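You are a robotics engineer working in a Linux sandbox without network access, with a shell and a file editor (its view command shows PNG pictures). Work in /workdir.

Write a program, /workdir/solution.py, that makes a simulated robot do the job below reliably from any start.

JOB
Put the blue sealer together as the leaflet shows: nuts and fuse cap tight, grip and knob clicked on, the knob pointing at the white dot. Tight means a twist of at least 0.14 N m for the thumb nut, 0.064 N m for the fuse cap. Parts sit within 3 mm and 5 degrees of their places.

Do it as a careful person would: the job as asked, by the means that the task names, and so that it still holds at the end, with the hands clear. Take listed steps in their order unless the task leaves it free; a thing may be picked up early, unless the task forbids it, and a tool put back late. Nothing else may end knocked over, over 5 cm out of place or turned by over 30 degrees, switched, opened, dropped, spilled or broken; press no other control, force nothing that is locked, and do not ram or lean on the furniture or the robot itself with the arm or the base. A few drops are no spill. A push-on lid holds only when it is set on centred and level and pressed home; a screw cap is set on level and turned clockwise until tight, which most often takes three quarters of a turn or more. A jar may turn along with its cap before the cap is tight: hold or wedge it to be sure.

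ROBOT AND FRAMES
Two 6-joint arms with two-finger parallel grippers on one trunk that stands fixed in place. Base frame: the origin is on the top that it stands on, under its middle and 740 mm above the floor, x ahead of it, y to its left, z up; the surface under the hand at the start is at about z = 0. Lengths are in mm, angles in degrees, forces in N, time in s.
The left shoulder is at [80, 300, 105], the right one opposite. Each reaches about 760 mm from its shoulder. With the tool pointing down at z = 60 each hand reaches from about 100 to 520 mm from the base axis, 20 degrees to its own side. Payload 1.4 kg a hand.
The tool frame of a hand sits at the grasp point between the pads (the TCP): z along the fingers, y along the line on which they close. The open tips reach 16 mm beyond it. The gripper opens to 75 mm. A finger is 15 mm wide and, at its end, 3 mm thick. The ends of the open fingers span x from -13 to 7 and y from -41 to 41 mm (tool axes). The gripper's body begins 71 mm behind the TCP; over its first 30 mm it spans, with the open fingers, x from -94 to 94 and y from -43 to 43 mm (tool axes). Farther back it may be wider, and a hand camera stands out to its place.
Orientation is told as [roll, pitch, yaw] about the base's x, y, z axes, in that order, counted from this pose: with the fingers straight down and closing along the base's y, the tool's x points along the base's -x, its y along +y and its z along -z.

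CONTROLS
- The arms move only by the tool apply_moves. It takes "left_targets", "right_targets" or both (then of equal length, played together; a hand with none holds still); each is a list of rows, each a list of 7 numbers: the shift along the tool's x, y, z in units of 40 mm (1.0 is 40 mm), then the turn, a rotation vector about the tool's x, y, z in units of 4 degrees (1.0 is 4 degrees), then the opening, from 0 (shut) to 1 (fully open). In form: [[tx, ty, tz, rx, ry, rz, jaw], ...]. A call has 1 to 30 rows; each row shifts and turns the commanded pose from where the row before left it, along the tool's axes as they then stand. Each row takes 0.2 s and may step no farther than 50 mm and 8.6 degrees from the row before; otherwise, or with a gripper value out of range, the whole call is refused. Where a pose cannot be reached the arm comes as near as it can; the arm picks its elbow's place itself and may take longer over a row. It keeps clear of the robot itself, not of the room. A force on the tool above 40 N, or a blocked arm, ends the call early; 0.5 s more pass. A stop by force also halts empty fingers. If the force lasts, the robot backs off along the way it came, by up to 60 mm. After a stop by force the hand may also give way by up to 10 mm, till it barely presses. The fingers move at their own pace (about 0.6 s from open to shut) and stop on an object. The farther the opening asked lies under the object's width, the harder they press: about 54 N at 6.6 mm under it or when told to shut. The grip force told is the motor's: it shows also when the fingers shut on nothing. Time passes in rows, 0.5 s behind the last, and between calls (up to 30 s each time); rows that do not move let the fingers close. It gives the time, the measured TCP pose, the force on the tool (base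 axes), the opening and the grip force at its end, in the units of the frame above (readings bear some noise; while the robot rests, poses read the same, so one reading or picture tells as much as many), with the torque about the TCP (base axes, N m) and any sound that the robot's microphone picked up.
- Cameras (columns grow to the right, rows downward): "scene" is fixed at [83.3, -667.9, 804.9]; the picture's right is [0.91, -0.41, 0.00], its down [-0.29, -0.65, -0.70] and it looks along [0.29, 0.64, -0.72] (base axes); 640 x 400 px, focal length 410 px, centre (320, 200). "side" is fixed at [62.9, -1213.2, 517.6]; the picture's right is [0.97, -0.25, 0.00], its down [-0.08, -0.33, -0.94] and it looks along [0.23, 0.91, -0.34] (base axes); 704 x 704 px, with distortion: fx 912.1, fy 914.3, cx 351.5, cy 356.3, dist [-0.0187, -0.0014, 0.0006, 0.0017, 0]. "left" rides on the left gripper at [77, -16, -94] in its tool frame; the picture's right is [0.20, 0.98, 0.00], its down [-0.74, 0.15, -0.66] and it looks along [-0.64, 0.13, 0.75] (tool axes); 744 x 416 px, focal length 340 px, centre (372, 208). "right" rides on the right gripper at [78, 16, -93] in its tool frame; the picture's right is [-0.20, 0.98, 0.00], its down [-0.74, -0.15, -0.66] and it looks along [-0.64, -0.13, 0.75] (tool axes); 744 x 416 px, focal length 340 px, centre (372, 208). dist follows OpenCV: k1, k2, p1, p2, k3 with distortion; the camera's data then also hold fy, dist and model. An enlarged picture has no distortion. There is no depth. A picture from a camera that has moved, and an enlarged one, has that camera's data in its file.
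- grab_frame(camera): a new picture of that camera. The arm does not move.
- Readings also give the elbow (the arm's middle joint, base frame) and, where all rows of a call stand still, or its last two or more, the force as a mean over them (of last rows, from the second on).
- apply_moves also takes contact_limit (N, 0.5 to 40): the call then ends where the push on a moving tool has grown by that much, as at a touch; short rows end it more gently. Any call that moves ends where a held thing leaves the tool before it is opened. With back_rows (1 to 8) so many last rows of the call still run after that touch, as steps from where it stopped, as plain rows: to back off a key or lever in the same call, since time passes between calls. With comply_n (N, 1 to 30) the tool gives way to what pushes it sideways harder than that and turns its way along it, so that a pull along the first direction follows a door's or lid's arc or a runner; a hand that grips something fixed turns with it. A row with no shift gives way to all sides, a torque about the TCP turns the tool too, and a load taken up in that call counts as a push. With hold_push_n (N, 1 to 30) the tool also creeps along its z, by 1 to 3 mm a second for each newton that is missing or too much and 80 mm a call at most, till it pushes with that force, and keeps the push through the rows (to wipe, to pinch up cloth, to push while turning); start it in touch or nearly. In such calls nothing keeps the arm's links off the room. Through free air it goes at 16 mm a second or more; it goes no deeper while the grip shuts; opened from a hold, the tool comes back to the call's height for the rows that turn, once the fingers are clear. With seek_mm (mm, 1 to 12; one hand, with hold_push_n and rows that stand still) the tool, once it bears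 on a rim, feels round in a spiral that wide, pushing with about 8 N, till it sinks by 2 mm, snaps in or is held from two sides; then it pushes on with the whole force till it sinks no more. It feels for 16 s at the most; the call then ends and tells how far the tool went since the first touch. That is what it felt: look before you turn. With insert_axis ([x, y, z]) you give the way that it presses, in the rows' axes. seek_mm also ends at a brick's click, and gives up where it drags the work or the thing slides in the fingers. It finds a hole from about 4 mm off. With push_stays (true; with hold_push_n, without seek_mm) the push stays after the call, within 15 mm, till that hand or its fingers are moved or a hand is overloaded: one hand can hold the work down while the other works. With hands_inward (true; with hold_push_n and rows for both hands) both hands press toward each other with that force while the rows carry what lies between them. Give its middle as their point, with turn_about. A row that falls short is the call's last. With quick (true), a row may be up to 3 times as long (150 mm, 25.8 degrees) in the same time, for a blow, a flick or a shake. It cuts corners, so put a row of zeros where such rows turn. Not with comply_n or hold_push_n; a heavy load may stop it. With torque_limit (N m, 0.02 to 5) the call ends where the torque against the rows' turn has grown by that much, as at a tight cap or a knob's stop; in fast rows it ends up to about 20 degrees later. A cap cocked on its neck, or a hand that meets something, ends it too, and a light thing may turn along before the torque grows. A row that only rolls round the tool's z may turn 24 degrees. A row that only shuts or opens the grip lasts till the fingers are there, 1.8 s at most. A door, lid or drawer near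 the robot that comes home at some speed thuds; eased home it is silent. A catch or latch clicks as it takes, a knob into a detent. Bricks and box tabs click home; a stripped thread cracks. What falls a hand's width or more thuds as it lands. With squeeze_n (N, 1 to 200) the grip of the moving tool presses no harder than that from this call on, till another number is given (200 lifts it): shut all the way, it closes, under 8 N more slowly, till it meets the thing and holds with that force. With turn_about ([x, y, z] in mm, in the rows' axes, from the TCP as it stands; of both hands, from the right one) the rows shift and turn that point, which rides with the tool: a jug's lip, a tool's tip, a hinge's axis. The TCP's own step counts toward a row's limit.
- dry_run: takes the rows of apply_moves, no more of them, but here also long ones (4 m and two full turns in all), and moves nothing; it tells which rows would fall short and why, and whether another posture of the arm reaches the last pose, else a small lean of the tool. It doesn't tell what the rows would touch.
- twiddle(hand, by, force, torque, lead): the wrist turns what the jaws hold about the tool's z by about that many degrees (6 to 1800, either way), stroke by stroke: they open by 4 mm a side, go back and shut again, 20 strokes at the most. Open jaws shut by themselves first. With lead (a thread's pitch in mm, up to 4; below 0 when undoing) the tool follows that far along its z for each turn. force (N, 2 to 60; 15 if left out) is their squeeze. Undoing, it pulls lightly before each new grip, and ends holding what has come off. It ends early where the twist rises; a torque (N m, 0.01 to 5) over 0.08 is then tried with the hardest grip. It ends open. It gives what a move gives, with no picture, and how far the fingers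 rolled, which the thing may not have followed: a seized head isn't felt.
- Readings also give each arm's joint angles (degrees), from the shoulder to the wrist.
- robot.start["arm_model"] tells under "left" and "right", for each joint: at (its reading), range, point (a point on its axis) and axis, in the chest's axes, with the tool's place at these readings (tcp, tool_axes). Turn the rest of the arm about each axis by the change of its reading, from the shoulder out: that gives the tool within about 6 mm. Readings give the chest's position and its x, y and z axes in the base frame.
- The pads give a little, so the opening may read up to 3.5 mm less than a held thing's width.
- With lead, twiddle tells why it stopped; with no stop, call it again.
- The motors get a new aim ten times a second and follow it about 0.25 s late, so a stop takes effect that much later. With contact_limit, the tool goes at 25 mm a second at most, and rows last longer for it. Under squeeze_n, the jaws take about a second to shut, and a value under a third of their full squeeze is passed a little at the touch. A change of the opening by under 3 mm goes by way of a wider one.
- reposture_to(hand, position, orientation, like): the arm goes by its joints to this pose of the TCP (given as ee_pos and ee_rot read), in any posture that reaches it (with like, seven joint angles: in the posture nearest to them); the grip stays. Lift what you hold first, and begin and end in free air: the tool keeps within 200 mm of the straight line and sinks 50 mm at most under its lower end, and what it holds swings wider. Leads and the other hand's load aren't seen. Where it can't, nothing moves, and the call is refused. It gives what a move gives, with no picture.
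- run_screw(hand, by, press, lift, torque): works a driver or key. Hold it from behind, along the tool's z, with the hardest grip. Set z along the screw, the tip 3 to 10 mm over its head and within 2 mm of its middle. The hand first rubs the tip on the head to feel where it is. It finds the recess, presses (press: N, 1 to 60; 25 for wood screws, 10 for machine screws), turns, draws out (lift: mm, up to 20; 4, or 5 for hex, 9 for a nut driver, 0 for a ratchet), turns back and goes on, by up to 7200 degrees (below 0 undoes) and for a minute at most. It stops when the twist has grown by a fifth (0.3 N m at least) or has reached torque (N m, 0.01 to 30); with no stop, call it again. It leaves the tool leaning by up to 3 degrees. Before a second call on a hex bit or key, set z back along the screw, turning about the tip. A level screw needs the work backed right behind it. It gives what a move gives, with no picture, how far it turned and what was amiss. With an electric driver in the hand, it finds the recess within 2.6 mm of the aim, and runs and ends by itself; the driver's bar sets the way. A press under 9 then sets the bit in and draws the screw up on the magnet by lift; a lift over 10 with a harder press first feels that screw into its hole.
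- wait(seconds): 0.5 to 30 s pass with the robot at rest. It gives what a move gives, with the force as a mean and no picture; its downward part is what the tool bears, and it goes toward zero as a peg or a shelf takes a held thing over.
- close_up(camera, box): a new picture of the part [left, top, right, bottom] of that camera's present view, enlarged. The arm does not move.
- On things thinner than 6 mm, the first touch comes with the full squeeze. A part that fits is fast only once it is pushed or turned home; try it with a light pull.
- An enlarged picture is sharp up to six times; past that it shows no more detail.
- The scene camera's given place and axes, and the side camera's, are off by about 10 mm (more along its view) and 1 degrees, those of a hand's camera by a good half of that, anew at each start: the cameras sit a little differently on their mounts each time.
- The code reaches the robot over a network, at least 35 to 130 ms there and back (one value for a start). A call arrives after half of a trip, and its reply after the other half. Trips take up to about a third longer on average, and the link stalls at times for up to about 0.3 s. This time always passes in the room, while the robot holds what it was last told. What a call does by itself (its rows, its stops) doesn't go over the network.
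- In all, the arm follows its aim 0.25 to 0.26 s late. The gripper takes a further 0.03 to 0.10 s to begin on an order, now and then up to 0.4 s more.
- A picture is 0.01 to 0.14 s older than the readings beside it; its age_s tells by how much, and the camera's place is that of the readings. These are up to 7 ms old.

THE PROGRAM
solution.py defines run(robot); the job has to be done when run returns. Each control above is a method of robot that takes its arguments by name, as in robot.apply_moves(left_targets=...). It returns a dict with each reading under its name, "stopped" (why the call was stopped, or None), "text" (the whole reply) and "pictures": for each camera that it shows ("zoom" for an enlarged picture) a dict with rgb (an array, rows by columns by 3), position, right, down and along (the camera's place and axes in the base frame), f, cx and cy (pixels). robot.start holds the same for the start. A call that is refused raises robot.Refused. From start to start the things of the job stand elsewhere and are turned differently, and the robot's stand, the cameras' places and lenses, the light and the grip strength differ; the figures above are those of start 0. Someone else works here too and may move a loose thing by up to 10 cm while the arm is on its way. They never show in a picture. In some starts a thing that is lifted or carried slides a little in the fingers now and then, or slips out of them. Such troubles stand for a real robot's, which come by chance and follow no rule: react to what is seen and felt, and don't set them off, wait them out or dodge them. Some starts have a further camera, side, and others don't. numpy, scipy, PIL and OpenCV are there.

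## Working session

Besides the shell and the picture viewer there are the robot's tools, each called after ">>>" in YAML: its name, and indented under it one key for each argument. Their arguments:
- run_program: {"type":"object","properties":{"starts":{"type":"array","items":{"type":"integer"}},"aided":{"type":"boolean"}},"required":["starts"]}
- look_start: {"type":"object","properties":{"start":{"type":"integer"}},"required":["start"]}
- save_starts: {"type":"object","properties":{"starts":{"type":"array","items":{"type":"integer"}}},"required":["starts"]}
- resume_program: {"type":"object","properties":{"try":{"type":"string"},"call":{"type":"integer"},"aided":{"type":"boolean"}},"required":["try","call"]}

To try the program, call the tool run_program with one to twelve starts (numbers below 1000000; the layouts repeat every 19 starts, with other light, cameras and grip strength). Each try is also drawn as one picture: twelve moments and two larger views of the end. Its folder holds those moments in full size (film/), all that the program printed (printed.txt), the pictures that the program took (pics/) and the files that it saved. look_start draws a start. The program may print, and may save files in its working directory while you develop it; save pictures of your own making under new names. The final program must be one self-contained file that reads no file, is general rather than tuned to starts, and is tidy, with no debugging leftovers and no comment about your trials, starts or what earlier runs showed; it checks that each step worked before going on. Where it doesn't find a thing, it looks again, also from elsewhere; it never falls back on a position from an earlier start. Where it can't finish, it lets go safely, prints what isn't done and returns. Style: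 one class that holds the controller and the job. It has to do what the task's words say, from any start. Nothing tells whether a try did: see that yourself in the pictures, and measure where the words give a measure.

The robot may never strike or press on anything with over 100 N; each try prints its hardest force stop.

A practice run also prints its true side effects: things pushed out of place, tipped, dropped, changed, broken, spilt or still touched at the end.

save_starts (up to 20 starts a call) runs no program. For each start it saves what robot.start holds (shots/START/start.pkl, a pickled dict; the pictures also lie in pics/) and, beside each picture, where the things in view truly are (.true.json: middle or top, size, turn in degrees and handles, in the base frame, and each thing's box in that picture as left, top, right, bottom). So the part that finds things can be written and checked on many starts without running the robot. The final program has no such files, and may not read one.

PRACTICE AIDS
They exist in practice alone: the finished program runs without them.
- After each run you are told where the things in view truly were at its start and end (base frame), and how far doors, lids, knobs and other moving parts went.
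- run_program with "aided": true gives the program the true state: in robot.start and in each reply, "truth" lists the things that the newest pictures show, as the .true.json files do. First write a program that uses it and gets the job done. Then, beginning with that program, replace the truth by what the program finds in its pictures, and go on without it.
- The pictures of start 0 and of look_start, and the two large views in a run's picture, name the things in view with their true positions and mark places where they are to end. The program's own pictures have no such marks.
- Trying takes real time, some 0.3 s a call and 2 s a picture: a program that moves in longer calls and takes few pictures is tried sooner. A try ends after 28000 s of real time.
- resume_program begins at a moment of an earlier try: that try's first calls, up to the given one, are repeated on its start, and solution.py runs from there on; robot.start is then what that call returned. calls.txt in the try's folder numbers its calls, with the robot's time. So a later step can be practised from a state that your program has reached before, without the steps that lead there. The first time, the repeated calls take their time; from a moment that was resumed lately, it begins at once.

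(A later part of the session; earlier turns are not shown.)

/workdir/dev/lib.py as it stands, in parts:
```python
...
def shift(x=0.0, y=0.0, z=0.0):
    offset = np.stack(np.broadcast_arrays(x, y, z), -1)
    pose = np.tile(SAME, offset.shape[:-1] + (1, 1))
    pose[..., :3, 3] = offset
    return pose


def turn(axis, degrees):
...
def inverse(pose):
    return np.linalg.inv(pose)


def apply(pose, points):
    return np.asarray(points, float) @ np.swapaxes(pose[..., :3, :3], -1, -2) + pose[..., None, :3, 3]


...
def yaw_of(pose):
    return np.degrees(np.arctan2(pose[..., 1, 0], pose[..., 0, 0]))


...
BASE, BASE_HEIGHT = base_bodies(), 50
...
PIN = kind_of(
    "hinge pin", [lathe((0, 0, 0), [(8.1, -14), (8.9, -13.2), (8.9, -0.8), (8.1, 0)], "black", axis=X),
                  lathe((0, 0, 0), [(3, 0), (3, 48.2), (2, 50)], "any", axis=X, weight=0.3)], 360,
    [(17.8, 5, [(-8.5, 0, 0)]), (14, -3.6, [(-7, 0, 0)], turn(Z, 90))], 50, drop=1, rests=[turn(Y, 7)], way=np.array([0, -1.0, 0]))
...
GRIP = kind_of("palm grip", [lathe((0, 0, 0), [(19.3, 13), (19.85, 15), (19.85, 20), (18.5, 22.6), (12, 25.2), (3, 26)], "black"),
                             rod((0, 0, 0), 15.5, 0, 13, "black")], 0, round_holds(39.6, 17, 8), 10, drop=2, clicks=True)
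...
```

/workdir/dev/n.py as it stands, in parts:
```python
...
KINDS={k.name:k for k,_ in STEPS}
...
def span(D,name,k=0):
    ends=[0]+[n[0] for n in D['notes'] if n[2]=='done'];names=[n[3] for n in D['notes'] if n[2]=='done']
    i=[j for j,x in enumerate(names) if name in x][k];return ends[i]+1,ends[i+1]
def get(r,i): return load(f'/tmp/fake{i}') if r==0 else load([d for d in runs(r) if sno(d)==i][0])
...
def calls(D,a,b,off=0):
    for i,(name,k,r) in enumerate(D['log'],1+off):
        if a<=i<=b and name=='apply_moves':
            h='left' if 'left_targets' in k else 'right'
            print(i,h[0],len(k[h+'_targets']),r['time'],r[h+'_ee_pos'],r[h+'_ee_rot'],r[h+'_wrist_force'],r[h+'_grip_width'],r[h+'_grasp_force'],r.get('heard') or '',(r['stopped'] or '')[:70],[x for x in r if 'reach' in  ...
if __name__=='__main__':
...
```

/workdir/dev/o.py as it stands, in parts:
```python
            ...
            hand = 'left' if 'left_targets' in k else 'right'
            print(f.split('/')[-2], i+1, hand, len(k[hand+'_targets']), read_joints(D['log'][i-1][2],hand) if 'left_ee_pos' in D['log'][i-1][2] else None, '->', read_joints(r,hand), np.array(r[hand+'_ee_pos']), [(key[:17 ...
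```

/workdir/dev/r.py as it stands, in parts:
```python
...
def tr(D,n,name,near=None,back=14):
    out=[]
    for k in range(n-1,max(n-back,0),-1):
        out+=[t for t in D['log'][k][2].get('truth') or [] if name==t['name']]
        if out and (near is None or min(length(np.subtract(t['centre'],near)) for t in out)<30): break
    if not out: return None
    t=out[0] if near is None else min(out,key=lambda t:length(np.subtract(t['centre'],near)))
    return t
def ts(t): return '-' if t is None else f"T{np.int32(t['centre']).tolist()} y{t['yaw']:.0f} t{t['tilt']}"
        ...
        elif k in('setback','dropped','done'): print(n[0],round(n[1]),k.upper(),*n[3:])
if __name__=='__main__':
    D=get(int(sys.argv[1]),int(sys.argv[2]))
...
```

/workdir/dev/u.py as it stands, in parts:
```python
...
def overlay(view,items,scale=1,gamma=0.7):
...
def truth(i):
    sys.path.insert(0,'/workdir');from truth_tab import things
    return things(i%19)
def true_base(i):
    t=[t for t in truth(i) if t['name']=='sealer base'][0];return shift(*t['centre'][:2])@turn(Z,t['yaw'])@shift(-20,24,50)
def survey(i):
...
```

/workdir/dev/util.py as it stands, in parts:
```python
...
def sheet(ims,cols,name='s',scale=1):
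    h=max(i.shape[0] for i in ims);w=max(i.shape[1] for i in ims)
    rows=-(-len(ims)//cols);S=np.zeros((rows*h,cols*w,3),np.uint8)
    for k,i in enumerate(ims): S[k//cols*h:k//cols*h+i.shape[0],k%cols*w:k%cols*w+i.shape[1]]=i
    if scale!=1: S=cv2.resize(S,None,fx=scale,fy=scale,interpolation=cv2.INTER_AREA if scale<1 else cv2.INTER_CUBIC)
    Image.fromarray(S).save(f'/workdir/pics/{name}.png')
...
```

```bash
cd /workdir/dev; export OMP_NUM_THREADS=1; python n.py 21 0 pin | cut -c1-200; python n.py 21 0 grip | cut -c1-200
```

```text
436 532 examined hinge pin [0.7] [199.5 144.9   7.4] [-0.1 -0.   1. ]
436 532 plan hinge pin left 3.42 True False 0.97 False
438 537 before hinge pin 0.79 [-2.   0.6 -0.5 -0.1 -0.1  0.5] 438
   arr | 1.0
442 544 table 0.45 0.53
   arr | 1.1
446 550 gripped hinge pin 16.6 [ 2.3  0.5  0.4 -0.3  0.4 -0. ]
455 565 load hinge pin 0.79 [ 1.2 -0.3  0.4 -0.  -1.4  0. ] [0.6, 0.31]
    miss [50.9 22. ] [-50.8   2.5  21.5  -1.4   1.6   2. ]
   arr | 2.2 0.9 0.5
462 572 load hinge pin 0.72 [ 1.6 -0.1  0.2  0.1  1.  -0.3] [0.43, 0.54]
    miss [53.4  1.9] [-53.4  -1.6  -0.5   0.5  -0.1  -0.3]
   arr | 1.0 1.4 2.0 0.9
470 580 load hinge pin 0.72 [ 0.  -0.  -0.   0.1 -0.3 -0.3] [0.33, 0.55]
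    miss [52.7  0.6] [-52.7  -0.5  -0.1   0.    0.3   0. ]
475 583 load hinge pin 0.73 [-0.   0.   0.1  0.1  0.1 -0.3] [0.35, 0.47]
    miss [43.9  0.3] [-43.9   0.2   0.1  -0.3  -0.    0. ]
480 586 load hinge pin 0.72 [-0.  -0.   0.   0.1 -0.1 -0.3] [0.29, 0.42]
    miss [36.6  1.2] [-36.6   1.1  -0.3  -0.2   0.2  -0.3]
485 589 load hinge pin 0.74 [ 0.6 -0.2 -1.9  0.3  3.4 -0.7] [0.55, 0.16]
    miss [26.4  5.8] [-26.3   0.7   2.6  -0.2  -3.5   0.7]
490 592 load hinge pin 0.75 [ 0.2 -0.3 -0.1  0.3  2.3 -0.8] [0.44, 0.19]
    miss [18.8  6.5] [-18.8   1.4   4.2   0.2  -2.5  -0.1]
495 597 load hinge pin 0.8 [-0.1 -0.1  0.3  0.4  1.7 -1.4] [0.49, 0.21]
    miss [18.   5.7] [-18.    1.    4.5  -0.1  -1.1   0.5]
501 606 load hinge pin 0.68 [-0.2  0.   0.2  0.3  0.6 -1.1] [0.44, 0.13]
    miss [14.1  1.5] [-14.1   0.3   0.9   0.   -0.7  -0.1]
506 610 load hinge pin 0.75 [ 0.4 -0.1 -0.3  0.3  2.2 -1.2] [0.44, 0.12]
    miss [13.7  4. ] [-13.6   0.7   1.6   0.4  -2.7  -0.3]
512 621 load hinge pin 0.7 [-0.4 -0.   0.8  0.2 -0.3 -1. ] [0.49, 0.12]
    miss [16.3  2.4] [-16.3   0.9   1.9  -0.2  -0.5  -0.6]
   arr | 5.8 5.3 3.2 2.8 2.4 2.4
523 635 load hinge pin 0.71 [ 0.6 -0.3 -1.1  0.2  1.8 -0.9] [0.65, 0.38]
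    miss [54.4  1.6] [-54.4   0.9  -0.3  -0.2  -1.9  -0.1]
   arr | 0.6
528 638 load hinge pin 0.74 [-0.8 -0.1  1.9  0.  -4.9 -0.1] [0.55, 0.47]
    miss [52.9  7.9] [-52.7   0.2  -3.6  -0.1   4.9  -0.8]
   arr | 1.3 1.7 0.8
535 645 load hinge pin 0.68 [-0.   0.  -0.   0.1 -0.8 -0.2] [0.54, 0.55]
    miss [53.5  0.8] [-53.5  -0.3  -0.3  -0.2   0.6   0.3]
540 648 load hinge pin 0.69 [-0.2  0.   0.3  0.  -0.2 -0.1] [0.53, 0.44]
    miss [44.1  0.6] [-44.1  -0.2  -0.   -0.3   0.6   0.4]
545 651 load hinge pin 0.71 [ 0.1  0.  -0.3  0.1 -0.2 -0.2] [0.47, 0.33]
    miss [35.1  0.6] [-35.1   0.3   0.2   0.1   0.4   0.3]
550 654 load hinge pin 0.7 [-0.1 -0.   0.   0.1  0.2 -0.2] [0.42, 0.26]
    miss [27.2  0.8] [-27.2   0.7   0.2  -0.1   0.3  -0.2]
555 657 load hinge pin 0.79 [ 0.8 -0.3 -1.9  0.2  5.9 -0.9] [0.48, 0.25]
    miss [18.6  7.3] [-18.4   1.3   2.8  -0.1  -5.    0.3]
560 660 load hinge pin 0.82 [ 0.1 -0.4  0.2  0.1  2.8 -0.5] [0.45, 0.18]
    miss [15.6  8.1] [-15.4   1.2   3.2   0.3  -5.6  -0.6]
566 666 load hinge pin 0.83 [-0.1 -0.3  0.3  0.1  0.7 -0.7] [0.47, 0.17]
    miss [15.9  8.2] [-15.7   1.    3.5   0.   -5.3  -0.4]
567 668 setback Setback('the left arm was stopped: out of reach')
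579 691 examined hinge pin [0.78] [186.8  30.7   6.3] [-0.1  0.   1. ]
579 691 plan hinge pin left 4.25 True False 0.97 False
581 696 before hinge pin 0.81 [ 1.4  0.7  1.2  0.1 -0.1 -0.6] 581
   arr | 2.7 0.8
586 705 table 0.78 0.71
   arr | 0.8
590 711 gripped hinge pin 16.7 [-0.5 -0.5 -0.2 -0.1 -0.1 -0.1]
598 721 load hinge pin 0.75 [ 1.5 -0.1  0.6 -0.2  0.5  0.6] [0.45, 0.56]
    miss [50.9 15. ] [-50.9   7.9  12.5  -1.7   1.4   0.6]
   arr | 5.4 1.8 1.0 0.9
606 730 load hinge pin 0.76 [-0.  -0.2 -0.  -0.2  0.1  0.5] [0.46, 0.59]
    miss [53.9  1.4] [-53.9  -1.2   0.4   0.   -0.1  -0.1]
   arr | 2.2 2.0 1.3 2.1 1.0
615 740 load hinge pin 0.76 [ 0.1 -0.2 -0.1 -0.2  0.1  0.4] [0.46, 0.61]
    miss [52.8  1.4] [-52.8  -0.5  -1.3   0.3  -0.1   0.1]
   arr | 1.1 1.8 1.8 0.5
623 749 load hinge pin 0.77 [ 0.1 -0.2 -0.2 -0.1 -0.1  0.4] [0.46, 0.56]
    miss [53.   0.7] [-53.   -0.3  -0.5   0.4   0.2   0.1]
628 752 load hinge pin 0.8 [ 0.2 -0.2 -0.3 -0.1  0.4  0.2] [0.44, 0.5]
    miss [43.   0.8] [-43.   -0.2   0.8  -0.2   0.1   0. ]
633 756 load hinge pin 0.77 [ 0.2 -0.2 -0.2 -0.1 -0.6  0.2] [0.4, 0.4]
    miss [32.6  1.1] [-32.6  -0.4   0.8  -0.2   0.6   0.3]
638 760 load hinge pin 0.76 [ 0.2 -0.3 -0.2 -0.1 -0.1  0.2] [0.33, 0.43]
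    miss [24.3  0.3] [-24.3   0.    0.2   0.    0.4   0.1]
643 763 load hinge pin 0.78 [-0.2 -0.2  0.3 -0.1  0.3  0.3] [0.25, 0.35]
    miss [14.9  0.3] [-14.9  -0.    0.2  -0.1   0.1   0.3]
648 767 load hinge pin 0.64 [ 0.3 -0.2 -1.   0.1  3.6 -0.3] [0.35, 0.18]
    miss [5.1 5.3] [-5.  -0.4  2.3 -0.2 -3.4  1. ]
653 770 load hinge pin 0.65 [ 0.1 -0.  -0.2  0.3  1.1 -1.2] [0.25, 0.19]
    miss [3.  4.8] [-3.   0.2  3.   0.3 -1.9  1.1]
659 780 load hinge pin 0.68 [-0.1  0.1  0.2  0.2  1.5 -0.8] [0.19, 0.21]
    miss [1.9 4.4] [-1.9  0.   2.5 -0.  -2.2 -0.1]
665 789 load hinge pin 0.69 [ 0.2 -0.  -0.2  0.1  1.1 -0.5] [0.18, 0.22]
    miss [0.6 4.2] [-0.5 -0.1  2.2 -0.3 -2.2 -0.1]
   arr | 1.6 1.6 1.5 0.8
674 802 load hinge pin 0.71 [-0.3 -0.3  0.5  0.2  1.9 -0.8] [0.59, 0.36]
    miss [53.7  2.4] [-53.6   0.6   0.7  -1.3  -1.9  -0.1]
   arr | 2.0 1.3 1.9 1.3 1.4 1.5
680 813 done hinge pin
693 838 inspect pressure arm 0.72 [-0.4 -0.1 -0.5 -0.3  0.1 -0.5] [0.53, 0.33]
696 849 examined palm grip [0.49] [ 245.8 -236.    13.1] [ 0. -0.  1.]
696 849 plan palm grip left 3.41 True False 0.86 False
698 854 before palm grip 0.38 [-5.1 -2.1 -1.   0.1  0.1  2.4] 698
   arr | 3.3 0.9
703 863 table 2.95 -1.04
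   arr | 2.1 1.0
708 872 gripped palm grip 0.2 [-1.9 -0.1 -0.1 -0.2 -0.1  0. ]
708 872 setback Setback('the palm grip was not caught')
714 881 inspect pressure arm 0.74 [-0.2 -0.1 -1.2 -0.3  0.3 -0.5] [0.47, 0.31]
723 915 guess palm grip
723 915 examined palm grip [0.59] [ 233.1 -279.8   13. ] [0. 0. 1.]
723 915 plan palm grip right 3.1 False False 1.0 False
725 924 before palm grip 0.67 [ 1.3 -0.8  2.5 -0.   0.3  0.5] 725
   arr | 5.0 1.0
730 933 table -0.95 2.42
   arr | 0.7
734 940 gripped palm grip 37.9 [ 1.   0.5  0.2 -0.1  0.1  0.2]
744 959 examined palm grip [0.57] [155.   72.2  13.9] [0. 0. 1.]
744 959 plan palm grip left 0.86 True False 1.0 False
746 962 before palm grip 0.57 [-2.2  0.5  1.3  0.1 -0.  -1. ] 746
   arr | 3.1 1.1
751 972 table -0.02 2.12
   arr | 0.5
755 979 gripped palm grip 38.3 [ 0.4 -0.1  1.  -0.2  0.1 -0. ]
763 988 setback Setback('the base was not made out')
778 1015 inspect pressure arm 0.64 [ 0.4  1.3  1.  -0.3 -0.5  0.2] [0.27, 0.46]
781 1022 examined palm grip [0.46] [435.1 148.6  10.4] [0. 0. 1.]
781 1022 plan palm grip left 1.83 True False 1.0 False
783 1025 before palm grip 0.66 [-3.7 -1.9  4.5  0.   0.1  0. ] 783
   arr | 6.1 0.6
788 1035 table -0.86 1.82
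   arr | 1.2
792 1042 gripped palm grip 38.1 [ 0.9 -0.5  1.  -0.3  0.1  0.4]
800 1050 load palm grip 0.5 [-0.9 -0.2 -0.7  0.2 -1.7  0. ] [0.54, 0.1]
    miss [24.5  7.3] [ 7.3  0.4 24.5 -0.3 -1.3  0.1]
   arr | 5.1 1.1 1.6 1.7 1.4 0.7
810 1062 load palm grip 0.39 [-0.3 -0.   0.  -0.2  0.8 -0. ] [0.31, 0.09]
    miss [15.1  1.6] [-1.3 -1.  15.1  0.3  0.3 -0.5]
   arr | 0.6
815 1065 load palm grip 0.41 [-0.1 -0.2 -0.3 -0.3  1.2 -0. ] [0.26, 0.08]
    miss [12.   0.7] [-0.1  0.7 12.   0.2  1.   0. ]
820 1068 load palm grip 0.44 [ 0.3 -0.2 -0.2 -0.2  0.2 -0. ] [0.44, 0.05]
    miss [1.3 0.5] [0.4 0.3 1.3 0.1 0.4 0.5]
830 1076 inspect palm grip 0.51 [ 0.3  1.1  0.5  0.2  0.4 -4.2] [0.55, 0.41]
830 1076 done palm grip True
```

```bash
cd /workdir/dev; export OMP_NUM_THREADS=1; cat > t4.py <<'E'
from r import *
def tb(D,n):
    t=tr(D,n,'sealer base',back=400);return shift(*t['centre'][:2])@turn(Z,t['yaw'])@shift(-20,24,50)
def cmp(D,a,b):
    for n in D['notes']:
        if a<=n[0]<=b and n[2] in('load','inspect'):
            kind=KINDS[n[3]];pose,base=n[7],n[8];m=apply(inverse(base)@pose,kind.middle)[0]
            B=tb(D,n[0]);t=tr(D,n[0],n[3],apply(B,m)[0],6)
            rel=inverse(base)@pose
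            h=[v.hand for v in D['views'] if v.n==n[6][0]][0];r=D['log'][n[0]-1][2]
            for k in range(n[0]-1,0,-1):
                if 'left_ee_pos' in D['log'][k][2]: r=D['log'][k][2];break
            print(n[0],n[2],round(n[4],2),'est',m,'tilt %.1f'%np.degrees(np.arcsin(rel[2,0]) if kind.long else np.arccos(min(1,rel[2,2]))),'|',None if t is None else (apply(inverse(B),t['centre'])[0],t['tilt'],round(float((t['yaw']-yaw_of(B)+180)%360-180),1)),'F',np.array(r[h+'_wrist_force'])@base[:3,:3])
if __name__=='__main__':
    D=get(int(sys.argv[1]),int(sys.argv[2]));A=sys.argv[3:]
    a,b=map(int,A[:2]) if A[0].isdigit() else span(D,A[0],int((A+[0])[1]));cmp(D,a,b)
E
python t4.py 21 0 pin | cut -c1-170
```

```text
455 load 0.79 est [141.9 -55.9  48.7] tilt -1.7 | (array([141.6, -55.9,  49. ]), 13, 1.0) F [ 0.2  0.2 -0.3]
462 load 0.72 est [146.7 -58.4  27.2] tilt 0.1 | (array([145.7, -60.8,  28. ]), 14, -1.0) F [0.4 0.4 0.1]
470 load 0.72 est [145.5 -57.7  27.5] tilt -0.3 | (array([144.6, -59.8,  28. ]), 14, 0.0) F [1.6 0.2 0.2]
475 load 0.73 est [144.8 -48.9  27.9] tilt 0.0 | (array([144.5, -50.8,  28. ]), 13, 0.0) F [-0.9 -0.6  0.4]
480 load 0.72 est [144.  -41.6  27.3] tilt -0.2 | (array([144.4, -43.8,  28. ]), 14, -1.0) F [-1.  -0.6  0.4]
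485 load 0.74 est [144.1 -31.4  31.4] tilt 3.5 | (array([145.2, -33.8,  28. ]), 14, 0.0) F [-2.9 -0.3 -0. ]
490 load 0.75 est [143.7 -23.8  32.7] tilt 2.5 | (array([144.1, -25.8,  29. ]), 14, -2.0) F [-1.2 -0.   1.2]
495 load 0.8 est [143.9 -23.   32.6] tilt 1.1 | (array([144. , -24.8,  29. ]), 14, -2.0) F [-1.9 -3.9  0.7]
501 load 0.68 est [144.7 -19.1  28.8] tilt 0.7 | (array([145. , -20.8,  28. ]), 12, -1.0) F [1.5 0.4 1.9]
506 load 0.75 est [144.4 -18.6  30.2] tilt 2.7 | (array([144. , -20.8,  28. ]), 12, -2.0) F [-1.4 -1.4 -0.3]
512 load 0.7 est [144.3 -21.3  29.8] tilt 0.5 | (array([144. , -22.8,  28. ]), 12, -2.0) F [ 1.1 -0.7  0.8]
523 load 0.71 est [144.1 -59.4  28. ] tilt 1.9 | (array([144.7, -61.8,  24. ]), 12, -2.0) F [-1.4 -0.4  0.4]
528 load 0.74 est [145.  -57.8  22.5] tilt -4.9 | (array([144.6, -59.8,  23. ]), 13, -2.0) F [1.3 0.4 0.9]
535 load 0.68 est [145.2 -58.5  27.2] tilt -0.6 | (array([144.7, -60.8,  28. ]), 12, 0.0) F [-0.   0.1 -0.2]
540 load 0.69 est [145.  -49.1  27.5] tilt -0.6 | (array([145.5, -50.8,  28. ]), 12, 0.0) F [-0.9 -0.8 -0. ]
545 load 0.71 est [144.6 -40.1  27.8] tilt -0.4 | (array([144.3, -41.8,  28. ]), 12, 0.0) F [-0.5 -1.3 -1.1]
550 load 0.7 est [144.4 -32.2  27.8] tilt -0.3 | (array([144.2, -33.8,  28. ]), 12, -1.0) F [-0.4 -1.1  0.5]
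555 load 0.79 est [143.6 -23.5  32. ] tilt 5.0 | (array([144.1, -25.8,  28. ]), 12, -1.0) F [-0.5 -1.3 -0.5]
560 load 0.82 est [144.  -20.4  32.7] tilt 5.6 | (array([144. , -22.8,  28. ]), 12, -2.0) F [-1.6 -0.9 -1.1]
566 load 0.83 est [144.1 -20.8  32.9] tilt 5.3 | (array([144. , -22.8,  29. ]), 12, -2.0) F [ 0.6 -0.9  1.5]
598 load 0.75 est [140.3 -55.9  41.5] tilt -1.2 | (array([139.6, -57.9,  42. ]), 23, 0.0) F [-1.3 -1.3 -0.3]
606 load 0.76 est [146.3 -58.9  27.8] tilt 0.0 | (array([145.7, -60.8,  28. ]), 24, 0.0) F [-1.4 -0.5  0.2]
615 load 0.76 est [145.1 -57.8  26.4] tilt 0.1 | (array([144.6, -59.8,  27. ]), 25, 0.0) F [-1.6 -0.7  0.5]
623 load 0.77 est [145.1 -58.   27.1] tilt -0.1 | (array([144.6, -59.8,  27. ]), 25, 0.0) F [-0.9 -0.  -0.7]
628 load 0.8 est [145.4 -48.   28.4] tilt -0.1 | (array([145.5, -49.8,  29. ]), 24, 0.0) F [ 1.5 -0.8  0.1]
633 load 0.77 est [145.5 -37.6  28.2] tilt -0.5 | (array([145.3, -39.8,  29. ]), 24, 0.0) F [-2.1  0.9 -0.3]
638 load 0.76 est [144.9 -29.3  27.8] tilt -0.4 | (array([144.2, -31.8,  28. ]), 24, 0.0) F [-2.8 -0.4 -1. ]
643 load 0.78 est [145.  -19.9  27.9] tilt -0.0 | (array([145. , -21.8,  28. ]), 24, 0.0) F [-1.4 -0.6 -0.8]
648 load 0.64 est [146.  -10.1  30.9] tilt 3.6 | (array([144.8, -11.8,  28. ]), 24, 0.0) F [-2.1 -0.7 -0.2]
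653 load 0.65 est [145.4  -8.   31.3] tilt 2.1 | (array([144.8,  -9.8,  28. ]), 25, -1.0) F [-1.7 -1.7  0. ]
659 load 0.68 est [145.8  -6.9  30.8] tilt 2.1 | (array([144.8,  -8.8,  28. ]), 24, -2.0) F [-0.1 -0.9 -0.9]
665 load 0.69 est [145.9  -5.5  30.5] tilt 2.1 | (array([144.7,  -7.8,  28. ]), 23, -1.0) F [-0.7  0.3  0.6]
674 load 0.71 est [144.8 -58.6  29.1] tilt 1.8 | (array([143.7, -60.8,  25. ]), 23, -2.0) F [ 0.3 -0.1 -0.1]
```

```bash
cd /workdir/dev; export OMP_NUM_THREADS=1; cat > t5.py <<'E'
from r import *
D=get(21,0)
for n in (690,696,698,703,708,723):
    print(n,ts(tr(D,n,'palm grip',back=8)))
V={v.n:v for v in D['views']}
ims=[]
for n in D['notes']:
    if n[0]==696 and n[2]=='examined': ims.append(overlay(V[n[5][0]],[(GRIP.bodies,n[6])]))
    if n[0]==698 and n[2]=='before': ims.append(overlay(V[n[6]],[(GRIP.bodies,n[7])]))
    if n[0]==763 and n[2]=='base': print(n[3:5]); ims+=[overlay(V[k],[(BASE,n[6])]) for k in (n[5],n[5]+1)]
sheet(ims,2,'s',1)
calls(D,755,763)
E
python t5.py
```

```text
690 T[245, -238, 13] y89 t0
696 T[245, -238, 13] y89 t0
698 T[245, -238, 13] y89 t0
703 T[245, -238, 13] y89 t0
708 T[234, -277, 13] y-39 t0
723 T[234, -277, 13] y-39 t0
(0.2899299107587493, array([-2.3, -1.4, -0.6,  0.1,  0. ,  0.2]))
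755 l 1 979.0 [148.2, 57.7, 26.4] [-0.6, -3.6, -57.8] [-0.3, 1.0, 2.0] 38.3 54.0   
756 l 5 980.6 [148.7, 59.2, 41.8] [-0.6, -3.5, -57.6] [-0.5, -0.1, -0.9] 38.3 53.6   
757 l 3 981.9 [148.2, 62.5, 66.0] [-0.6, -3.4, -57.6] [-0.1, -0.5, -1.6] 38.3 53.6   
758 l 7 984.0 [363.1, 161.8, 151.6] [0.3, -3.2, -30.4] [-1.5, 1.4, -1.4] 38.3 54.0   
759 r 18 988.5 [441.4, 7.8, 275.8] [-55.2, -35.4, 152.8] [-1.4, -0.8, -0.8] 75.2 0.0   
```

View /workdir/pics/s.png

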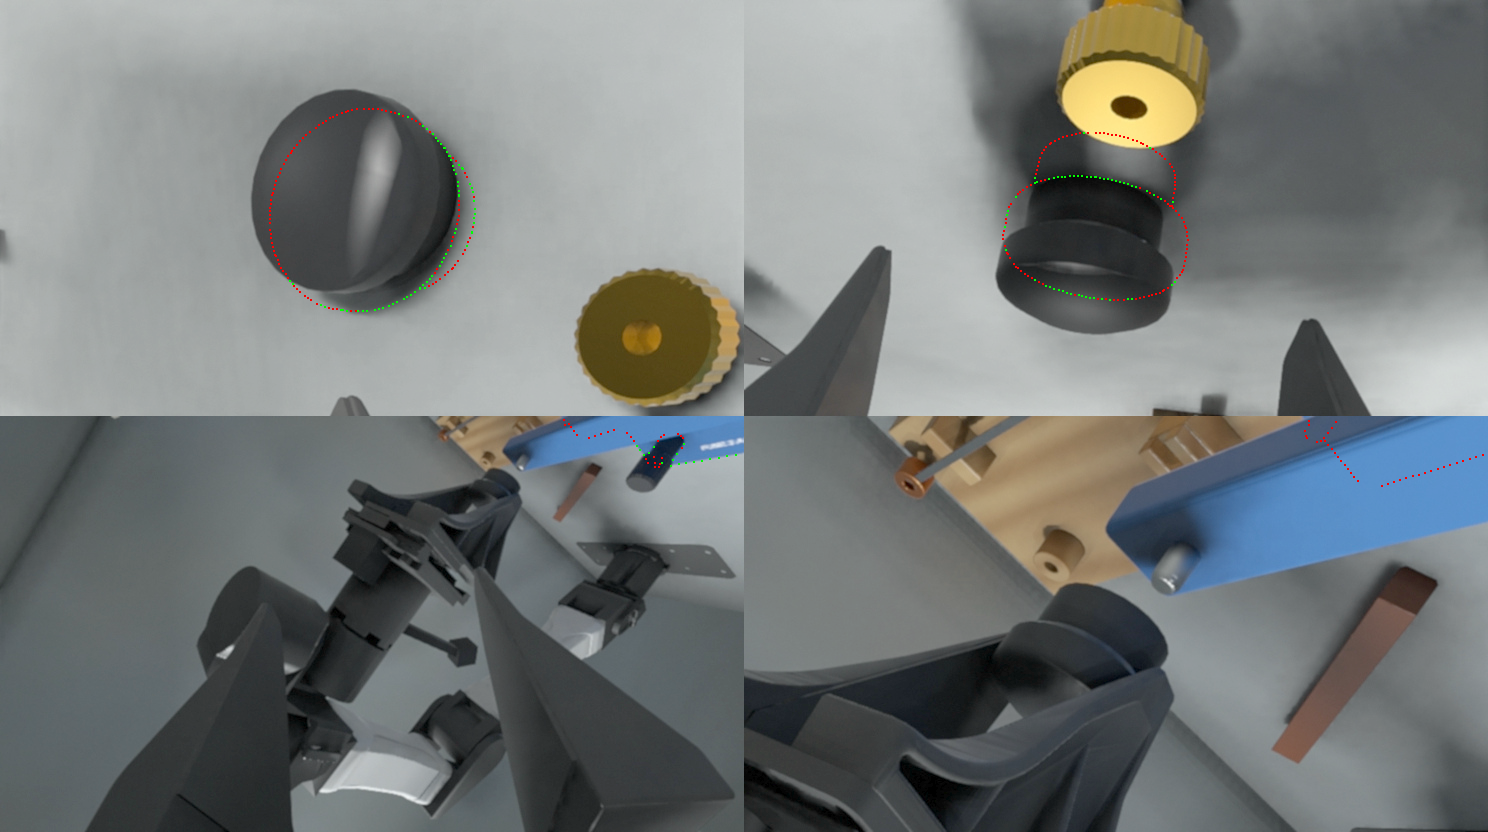

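```bash
cd /workdir/dev; export OMP_NUM_THREADS=1; python r.py 21 17 cover pressure pin| cut -c1-170; echo; python r.py 21 2 cover | cut -c1-170; python t4.py 21 17 pressure
```

```text
284  before 0.22 [490.5 434.   11.4] T[490, 433, 8] y54 t0
284 455 SETBACK Setback('the strip cover is not where it was')
286 460 exam [0.81] [492.  432.1  11.9] [ 0. -0.  1.] T[490, 433, 8] y54 t0
286  plan left 1.8 final  1 
288  before 0.23 [490.2 433.4  11.1] T[490, 433, 8] y54 t0
288 464 SETBACK Setback('the strip cover is not where it was')
290 468 exam [0.82] [491.  433.2  11.3] [0. 0. 1.] T[490, 433, 8] y54 t0
290  plan left 2.2 final  1 
292  before 0.58 [489.6 433.8  10.5] T[490, 433, 8] y54 t0
297  table 1.6 1.1
301  gripped 24.2 [0.3 0.7 0.7]
352  inspect 0.89 [ 2.2  0.4 -0.4  0.8  0.1 -0.1]
352 536 DONE strip cover True
420  inspect 0.87 [ 2.7  0.5  0.7 -0.7 -0.5 -0.2]
420 618 SETBACK Setback('the pressure arm does not sit right')
428  inspect 0.74 [ 2.9  0.6  0.2 -0.2 -0.2 -0.2]
428  plan left 1.9 final  10 
431  before 0.32 [411.  148.2  92.1] T[406, 147, 90] y-81 t0
436  gripped 27.7 [-0.3  0.1 -0.4]
467  inspect 0.72 [ 0.7  2.3  1.6  0.5 -0.   1.3]
467 684 SETBACK Setback('the pressure arm does not sit right')
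475 696 SETBACK Setback('the base was not made out')
475 696 DONE pressure arm False
535  gripped 3.0 [1.  1.2 0.6]
535 808 SETBACK Setback('the hinge pin was not caught')
539  cand [285, -281, 8]0.51 [287, -275, 8]0.51x [449, -198, 8]0.39
543 823 exam [0.13] [ 280.7 -290.3   20.1] [0.1 0.1 1. ] T[247, 400, 32] y117 t90
547  cand [369, 48, 34]0.50x [362, 11, 58]0.49 [395, -37, 34]0.46
555 850 exam [0.32] [ 362.4 -317.6    6.7] [-0.1  0.   1. ] T[247, 400, 32] y117 t90
559  cand [401, -26, 34]0.49 [517, 5, 33]0.46 [291, -286, 8]0.41
567 878 exam [0.15] [427.7 -20.6  52.9] [-0.5 -0.   0.9] T[247, 400, 32] y117 t90
574  cand [324, 50, 33]0.54 [523, 13, 33]0.51 [505, 183, 33]0.49
579 908 exam [0.15] [323.2  74.1   6.7] [-0.1  0.   1. ] T[247, 400, 32] y117 t90
586  cand [515, -18, 34]0.59 [231, -87, 33]0.53 [366, 212, 72]0.52
589 939 DONE hinge pin None

12  gripped 0.0 [ 1.7 -0.1  2.9]
12 19 SETBACK Setback('the strip cover was not caught')
16  cand [572, 378, 1]0.67 [565, 375, 16]0.31x [322, 291, 24]0.18
20 35 exam [0.75] [569.1 376.7  16.8] [-0. -0.  1.] T[566, 376, 8] y-14 t0
20  plan left 2.1 final  11 
22  before 0.59 [570.9 376.   19.7] T[566, 376, 8] y-14 t0
26  gripped 24.3 [ 2.6 -0.9  1.9]
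29 56 SETBACK Setback('the left arm was stopped: out of reach')
36 72 exam [0.68] [228.2 293.4   8.9] [ 0. -0.  1.] T[226, 290, 8] y30 t0
36  plan left 2.7 final  1 
38  before 0.55 [227.6 291.6  10.5] T[226, 290, 8] y30 t0
43  table 2.1 1.0
47  gripped 24.1 [2.  1.7 1. ]
103  inspect 0.83 [-1.1  0.3  0.   1.2 -0.  -0.1]
103 142 DONE strip cover True
370 load 0.87 est [13.4 -6.3 82.1] tilt -0.8 | (array([13.6, -6.8, 82. ]), 1, 0.0) F [ 0.5 -1.9 -2.3]
380 load 0.86 est [12.   1.3 64.2] tilt 0.1 | (array([12.7,  0.4, 64. ]), 1, 0.0) F [-0.9 -0.3 -0.3]
385 load 0.86 est [13.2  0.2 64.4] tilt -0.3 | (array([13.6, -0.7, 64. ]), 1, 0.0) F [-0.2  0.1 -0.9]
390 load 0.83 est [12.6  0.4 55.5] tilt -0.4 | (array([12.6, -0.6, 56. ]), 2, 0.0) F [ 0.3 -0.4 -1.7]
395 load 0.82 est [12.6  0.6 48.1] tilt -0.2 | (array([12.6, -0.6, 48. ]), 2, 0.0) F [ 0.8  0.3 -2.1]
400 load 0.81 est [12.6  0.5 45. ] tilt 0.9 | (array([12.6, -0.6, 45. ]), 1, 0.0) F [-2.5  0.1  2.5]
406 load 0.82 est [15.1  0.7 41.1] tilt 0.2 | (array([15.7, -0. , 41. ]), 1, 0.0) F [-1.3 -1.5 -2.3]
411 load 0.83 est [14.9  0.8 40.5] tilt 0.6 | (array([14.7,  0.1, 40. ]), 1, 0.0) F [1.  1.3 0.7]
420 inspect 0.87 est [15.5  0.8 40.6] tilt 0.5 | (array([14.7,  0.1, 40. ]), 0, 0.0) F [ 0.4 -0.1  0. ]
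428 inspect 0.74 est [15.8  0.7 40.1] tilt 0.2 | (array([14.7,  0.1, 40. ]), 0, 0.0) F [ 0.1 -0.3 -1.7]
441 load 0.8 est [15.8  5.2 39.9] tilt 0.3 | (array([15.3,  4.1, 40. ]), 0, -3.0) F [-0.1 -1.2  1.2]
446 load 0.82 est [16.8  5.2 40. ] tilt 0.1 | (array([15.3,  4.1, 40. ]), 1, -2.0) F [0.6 1.5 2.2]
452 load 0.8 est [13.9  2.7 40.1] tilt 0.1 | (array([13. ,  2.4, 40. ]), 1, -1.0) F [-0.1 -1.  -0.8]
458 load 0.75 est [12.7  1.7 40.1] tilt -0.1 | (array([10.8,  0.8, 40. ]), 0, 0.0) F [-0.8 -1.1  0.2]
467 inspect 0.72 est [13.7  2.1 41.5] tilt 0.0 | (array([10.8,  0.8, 40. ]), 0, 0.0) F [-0.7  0.  -0.3]
```

```bash
cd /workdir/dev; export OMP_NUM_THREADS=1; python n.py 21 17 364 420 | cut -c1-170; python n.py 21 17 476 535 | cut -c1-170; cat > t5.py <<'E'
from r import *
D=get(21,17)
V={v.n:v for v in D['views']}
ims=[]
for n in D['notes']:
    if n[0] in(284,431) and n[2]=='before': ims.append(overlay(V[n[6]],[(KINDS[n[3]].bodies,n[7])]))
    if n[0]>500 and n[0]<536 and n[2]=='before': ims.append(overlay(V[n[6]],[(KINDS[n[3]].bodies,n[7])]))
    if n[0]>476 and n[0]<536 and n[2]=='examined': ims.append(overlay(V[n[5][0]],[(PIN.bodies,n[6])]))
    if n[0]==475 and n[2]=='base': print(n[3:5]); ims+=[overlay(V[k],[(BASE,n[6])]) for k in (n[5],n[5]+1)]
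sheet(ims[:6],2,'s',1)
E
python t5.py
```

```text
370 572 load pressure arm 0.87 [ 3.9 -0.4 -4.7  0.1  0.8 -0.2] [0.34, 0.73]
    miss [44.3  6.6] [ 0.1 -6.4 42.2 -0.2  0.8 -0.1]
   arr | 7.4 3.2 2.3 2.9 2.5 1.7
380 583 load pressure arm 0.86 [-0.3 -0.4  0.   0.   0.1 -0.2] [0.13, 0.75]
    miss [24.6  2. ] [-1.   1.3 24.3  0.1 -0.1  0.2]
   arr | 0.7
385 586 load pressure arm 0.86 [ 0.3 -0.4  0.1  0.  -0.1 -0.2] [0.14, 0.76]
    miss [25.4  0.4] [ 0.   0.3 24.5  0.1  0.3 -0. ]
390 589 load pressure arm 0.83 [ 0.  -0.4 -0.2  0.  -0.  -0.1] [0.13, 0.71]
    miss [16.6  0.8] [-0.6  0.4 15.6  0.   0.4  0. ]
395 592 load pressure arm 0.82 [-0.3 -0.4 -0.1  0.   0.2 -0.2] [0.12, 0.68]
    miss [8.7 0.8] [-0.4  0.6  8.2  0.2  0.2  0. ]
400 595 load pressure arm 0.81 [ 0.4 -0.4  0.1  0.1 -0.  -0.2] [0.29, 0.65]
    miss [7.3 0.8] [-0.1  0.4  5.1 -0.3 -0.9  0.2]
406 606 load pressure arm 0.82 [-0.  -0.4 -0.1  0.   0.1 -0.2] [0.11, 0.62]
    miss [1.6 2.5] [ 2.2  0.8  1.2  0.2 -0.2 -0.2]
411 609 load pressure arm 0.83 [-0.2 -0.4 -0.   0.   0.1 -0.2] [0.12, 0.64]
    miss [2.1 2.4] [ 2.2  0.8  0.6  0.1 -0.6 -0. ]
420 618 inspect pressure arm 0.87 [ 2.7  0.5  0.7 -0.7 -0.5 -0.2] [0.42, 0.73]
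420 618 setback Setback('the pressure arm does not sit right')
481 716 examined hinge pin [0.07] [ 324.8 -309.8    6.4] [-0.1  0.   1. ]
493 732 guess hinge pin
493 732 examined hinge pin [0.22] [ 405.3 -292.    -1.5] [-0.1 -0.   1. ]
501 747 guess hinge pin
501 747 examined hinge pin [0.19] [ 352.4 -308.6  -20.8] [-0.2 -0.   1. ]
509 760 guess hinge pin
509 760 examined hinge pin [0.2] [ 349.7 -291.5   22.6] [0.4 0.  0.9]
517 775 guess hinge pin
517 775 examined hinge pin [0.23] [ 394.5 -301.1   18.5] [-0.3  0.1  1. ]
529 796 guess hinge pin
529 796 examined hinge pin [0.31] [ 353.3 -299.1   15.7] [-0.2  0.1  1. ]
529 796 plan hinge pin right 3.71 True False 0.99 False
531 801 before hinge pin 0.3 [-1.6  4.8 -1.   1.2 -0.4 -5.5] 531
   arr | 0.8
535 808 gripped hinge pin 3.0 [ 1.   1.2  0.6 -0.3 -0.  -1. ]
535 808 setback Setback('the hinge pin was not caught')
(0.32412545780435953, array([-13. ,  -4.8,  12.5,  -0.5,   0.7,   2.3]))
```

View /workdir/pics/s.png

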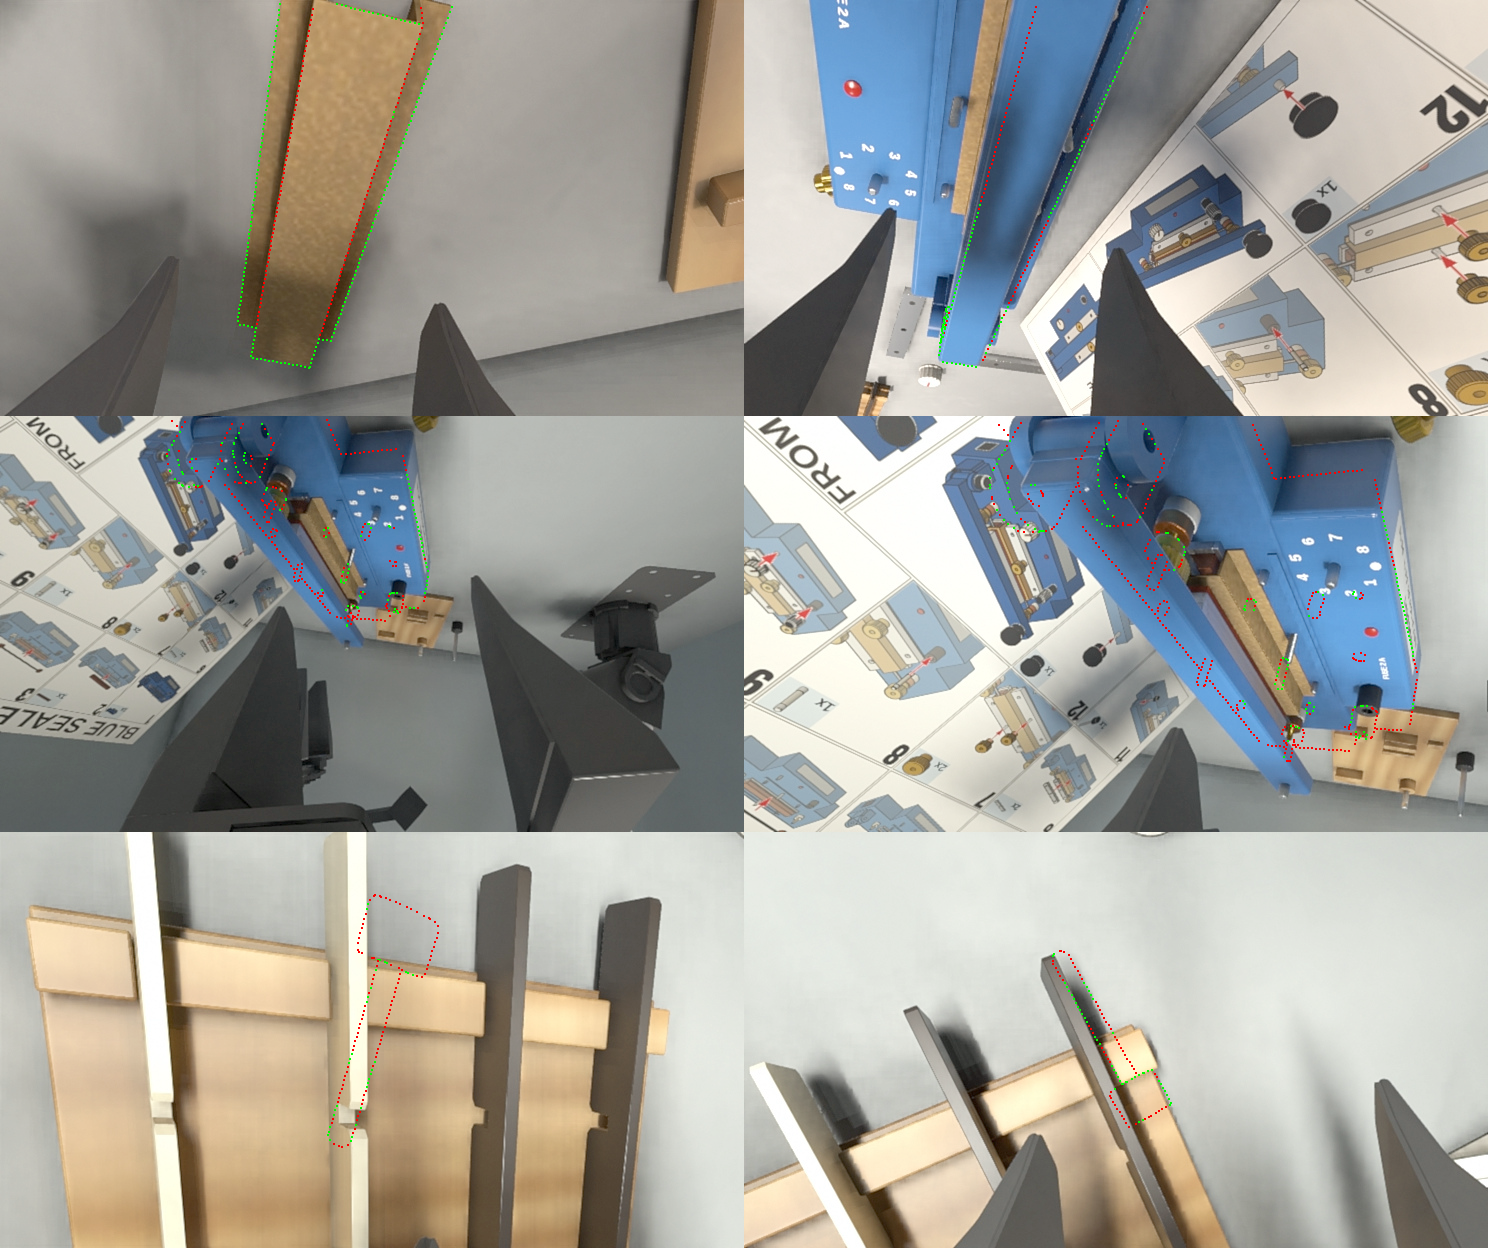

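```bash
cd /workdir/dev; export OMP_NUM_THREADS=1; cat > t5.py <<'E'
from r import *
for i in range(19):
    T=truth(i);p=[t for t in T if t['name']=='hinge pin'];b=[t for t in T if 'board' in t['name'] or 'tray' in t['name']]
    print(i,[(t['centre'],t.get('yaw'),t.get('tilt')) for t in p],[(t['name'],t['centre'],t['yaw']) for t in b][:1], sorted({t['name'] for t in T if t.get('tilt',0)>5}))
D=get(21,17)
last=None
for k,(nm,kk,r) in enumerate(D['log']):
    for t in r.get('truth') or []:
        if t['name']=='hinge pin' and ts(t)!=last: last=ts(t);print(k,r.get('time'),last)
print([ts(t) for t in D['start'].get('truth',[]) if t['name']=='hinge pin'])
E
python t5.py; cat ../truth_tab.py | head -30; ls ../shots | head -50 | tr '\n' ' '
```

```text
0 [([204.0, 144.0, 7.0], 135.0, 7)] [] ['hinge pin']
1 [([126.0, 190.0, 7.0], 146.0, 12)] [] ['hinge pin']
2 [([534.0, 222.0, 8.0], -98.0, 13)] [] ['hinge pin']
3 [([533.0, 644.0, 7.0], -10.0, 12)] [] ['hinge pin']
4 [([105.0, 123.0, 7.0], -17.0, 16)] [] ['hinge pin']
5 [([143.0, 248.0, 7.0], 125.0, 11)] [] ['hinge pin']
6 [([297.0, 285.0, 15.0], 94.0, 11)] [] ['hinge pin']
7 [([289.0, 372.0, 7.0], -157.0, 12)] [] ['hinge pin']
8 [([325.0, 450.0, 16.0], 2.0, 9)] [] ['hinge pin']
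9 [([484.0, 519.0, 7.0], 176.0, 7)] [] ['hinge pin']
10 [([455.0, 436.0, 7.0], 106.0, 12)] [] ['hinge pin']
11 [([77.0, 523.0, 7.0], 169.0, 168)] [] ['hinge pin']
12 [([190.0, 505.0, 7.0], 42.0, 7)] [] ['hinge pin']
13 [([232.0, 362.0, 7.0], 35.0, 47)] [] ['hinge pin']
14 [([468.0, 156.0, 7.0], 180.0, 11)] [] ['hinge pin']
15 [([304.0, 614.0, 7.0], -65.0, 12)] [] ['hinge pin']
16 [([219.0, 651.0, 7.0], 171.0, 12)] [] ['hinge pin']
17 [([214.0, 400.0, 21.0], 98.0, 33)] [] ['hinge pin']
18 [([200.0, 312.0, 7.0], 21.0, 12)] [('parts board', [345.0, 320.0, 12.0], -90.0)] ['hinge pin']
0 0.9 T[214, 400, 21] y98 t33
15 26.6 T[214, 399, 20] y100 t31
16 28.1 T[226, 401, 30] y111 t56
17 29.3 T[246, 400, 33] y116 t87
18 32.6 T[247, 400, 32] y117 t90
['T[214, 400, 21] y98 t33']
import json,glob,collections
def things(i):
    out={}
    for f in glob.glob(f'/workdir/shots/{i}/pics/*.true.json'):
        for t in json.load(open(f))['things']:
            out[(t['name'],tuple(t['centre']))]=t
    return list(out.values())
if __name__=='__main__':
    d=collections.defaultdict(list)
    for i in range(19):
        for t in things(i): d[t['name']].append((i,t))
    for n,l in d.items():
        print(n,len(l),l[0][1]['size'],set(k for _,t in l for k in t))
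        print('  ',' '.join(f"{i}:{t['centre'][0]:.0f},{t['centre'][1]:.0f}"+(f",{t['yaw']:.0f}" if n not in('thumb nut','fuse cap','palm grip','fuse') else '') for i,t in l))
0 1 10 11 12 13 14 15 16 17 18 2 3 4 5 6 7 8 9 
```

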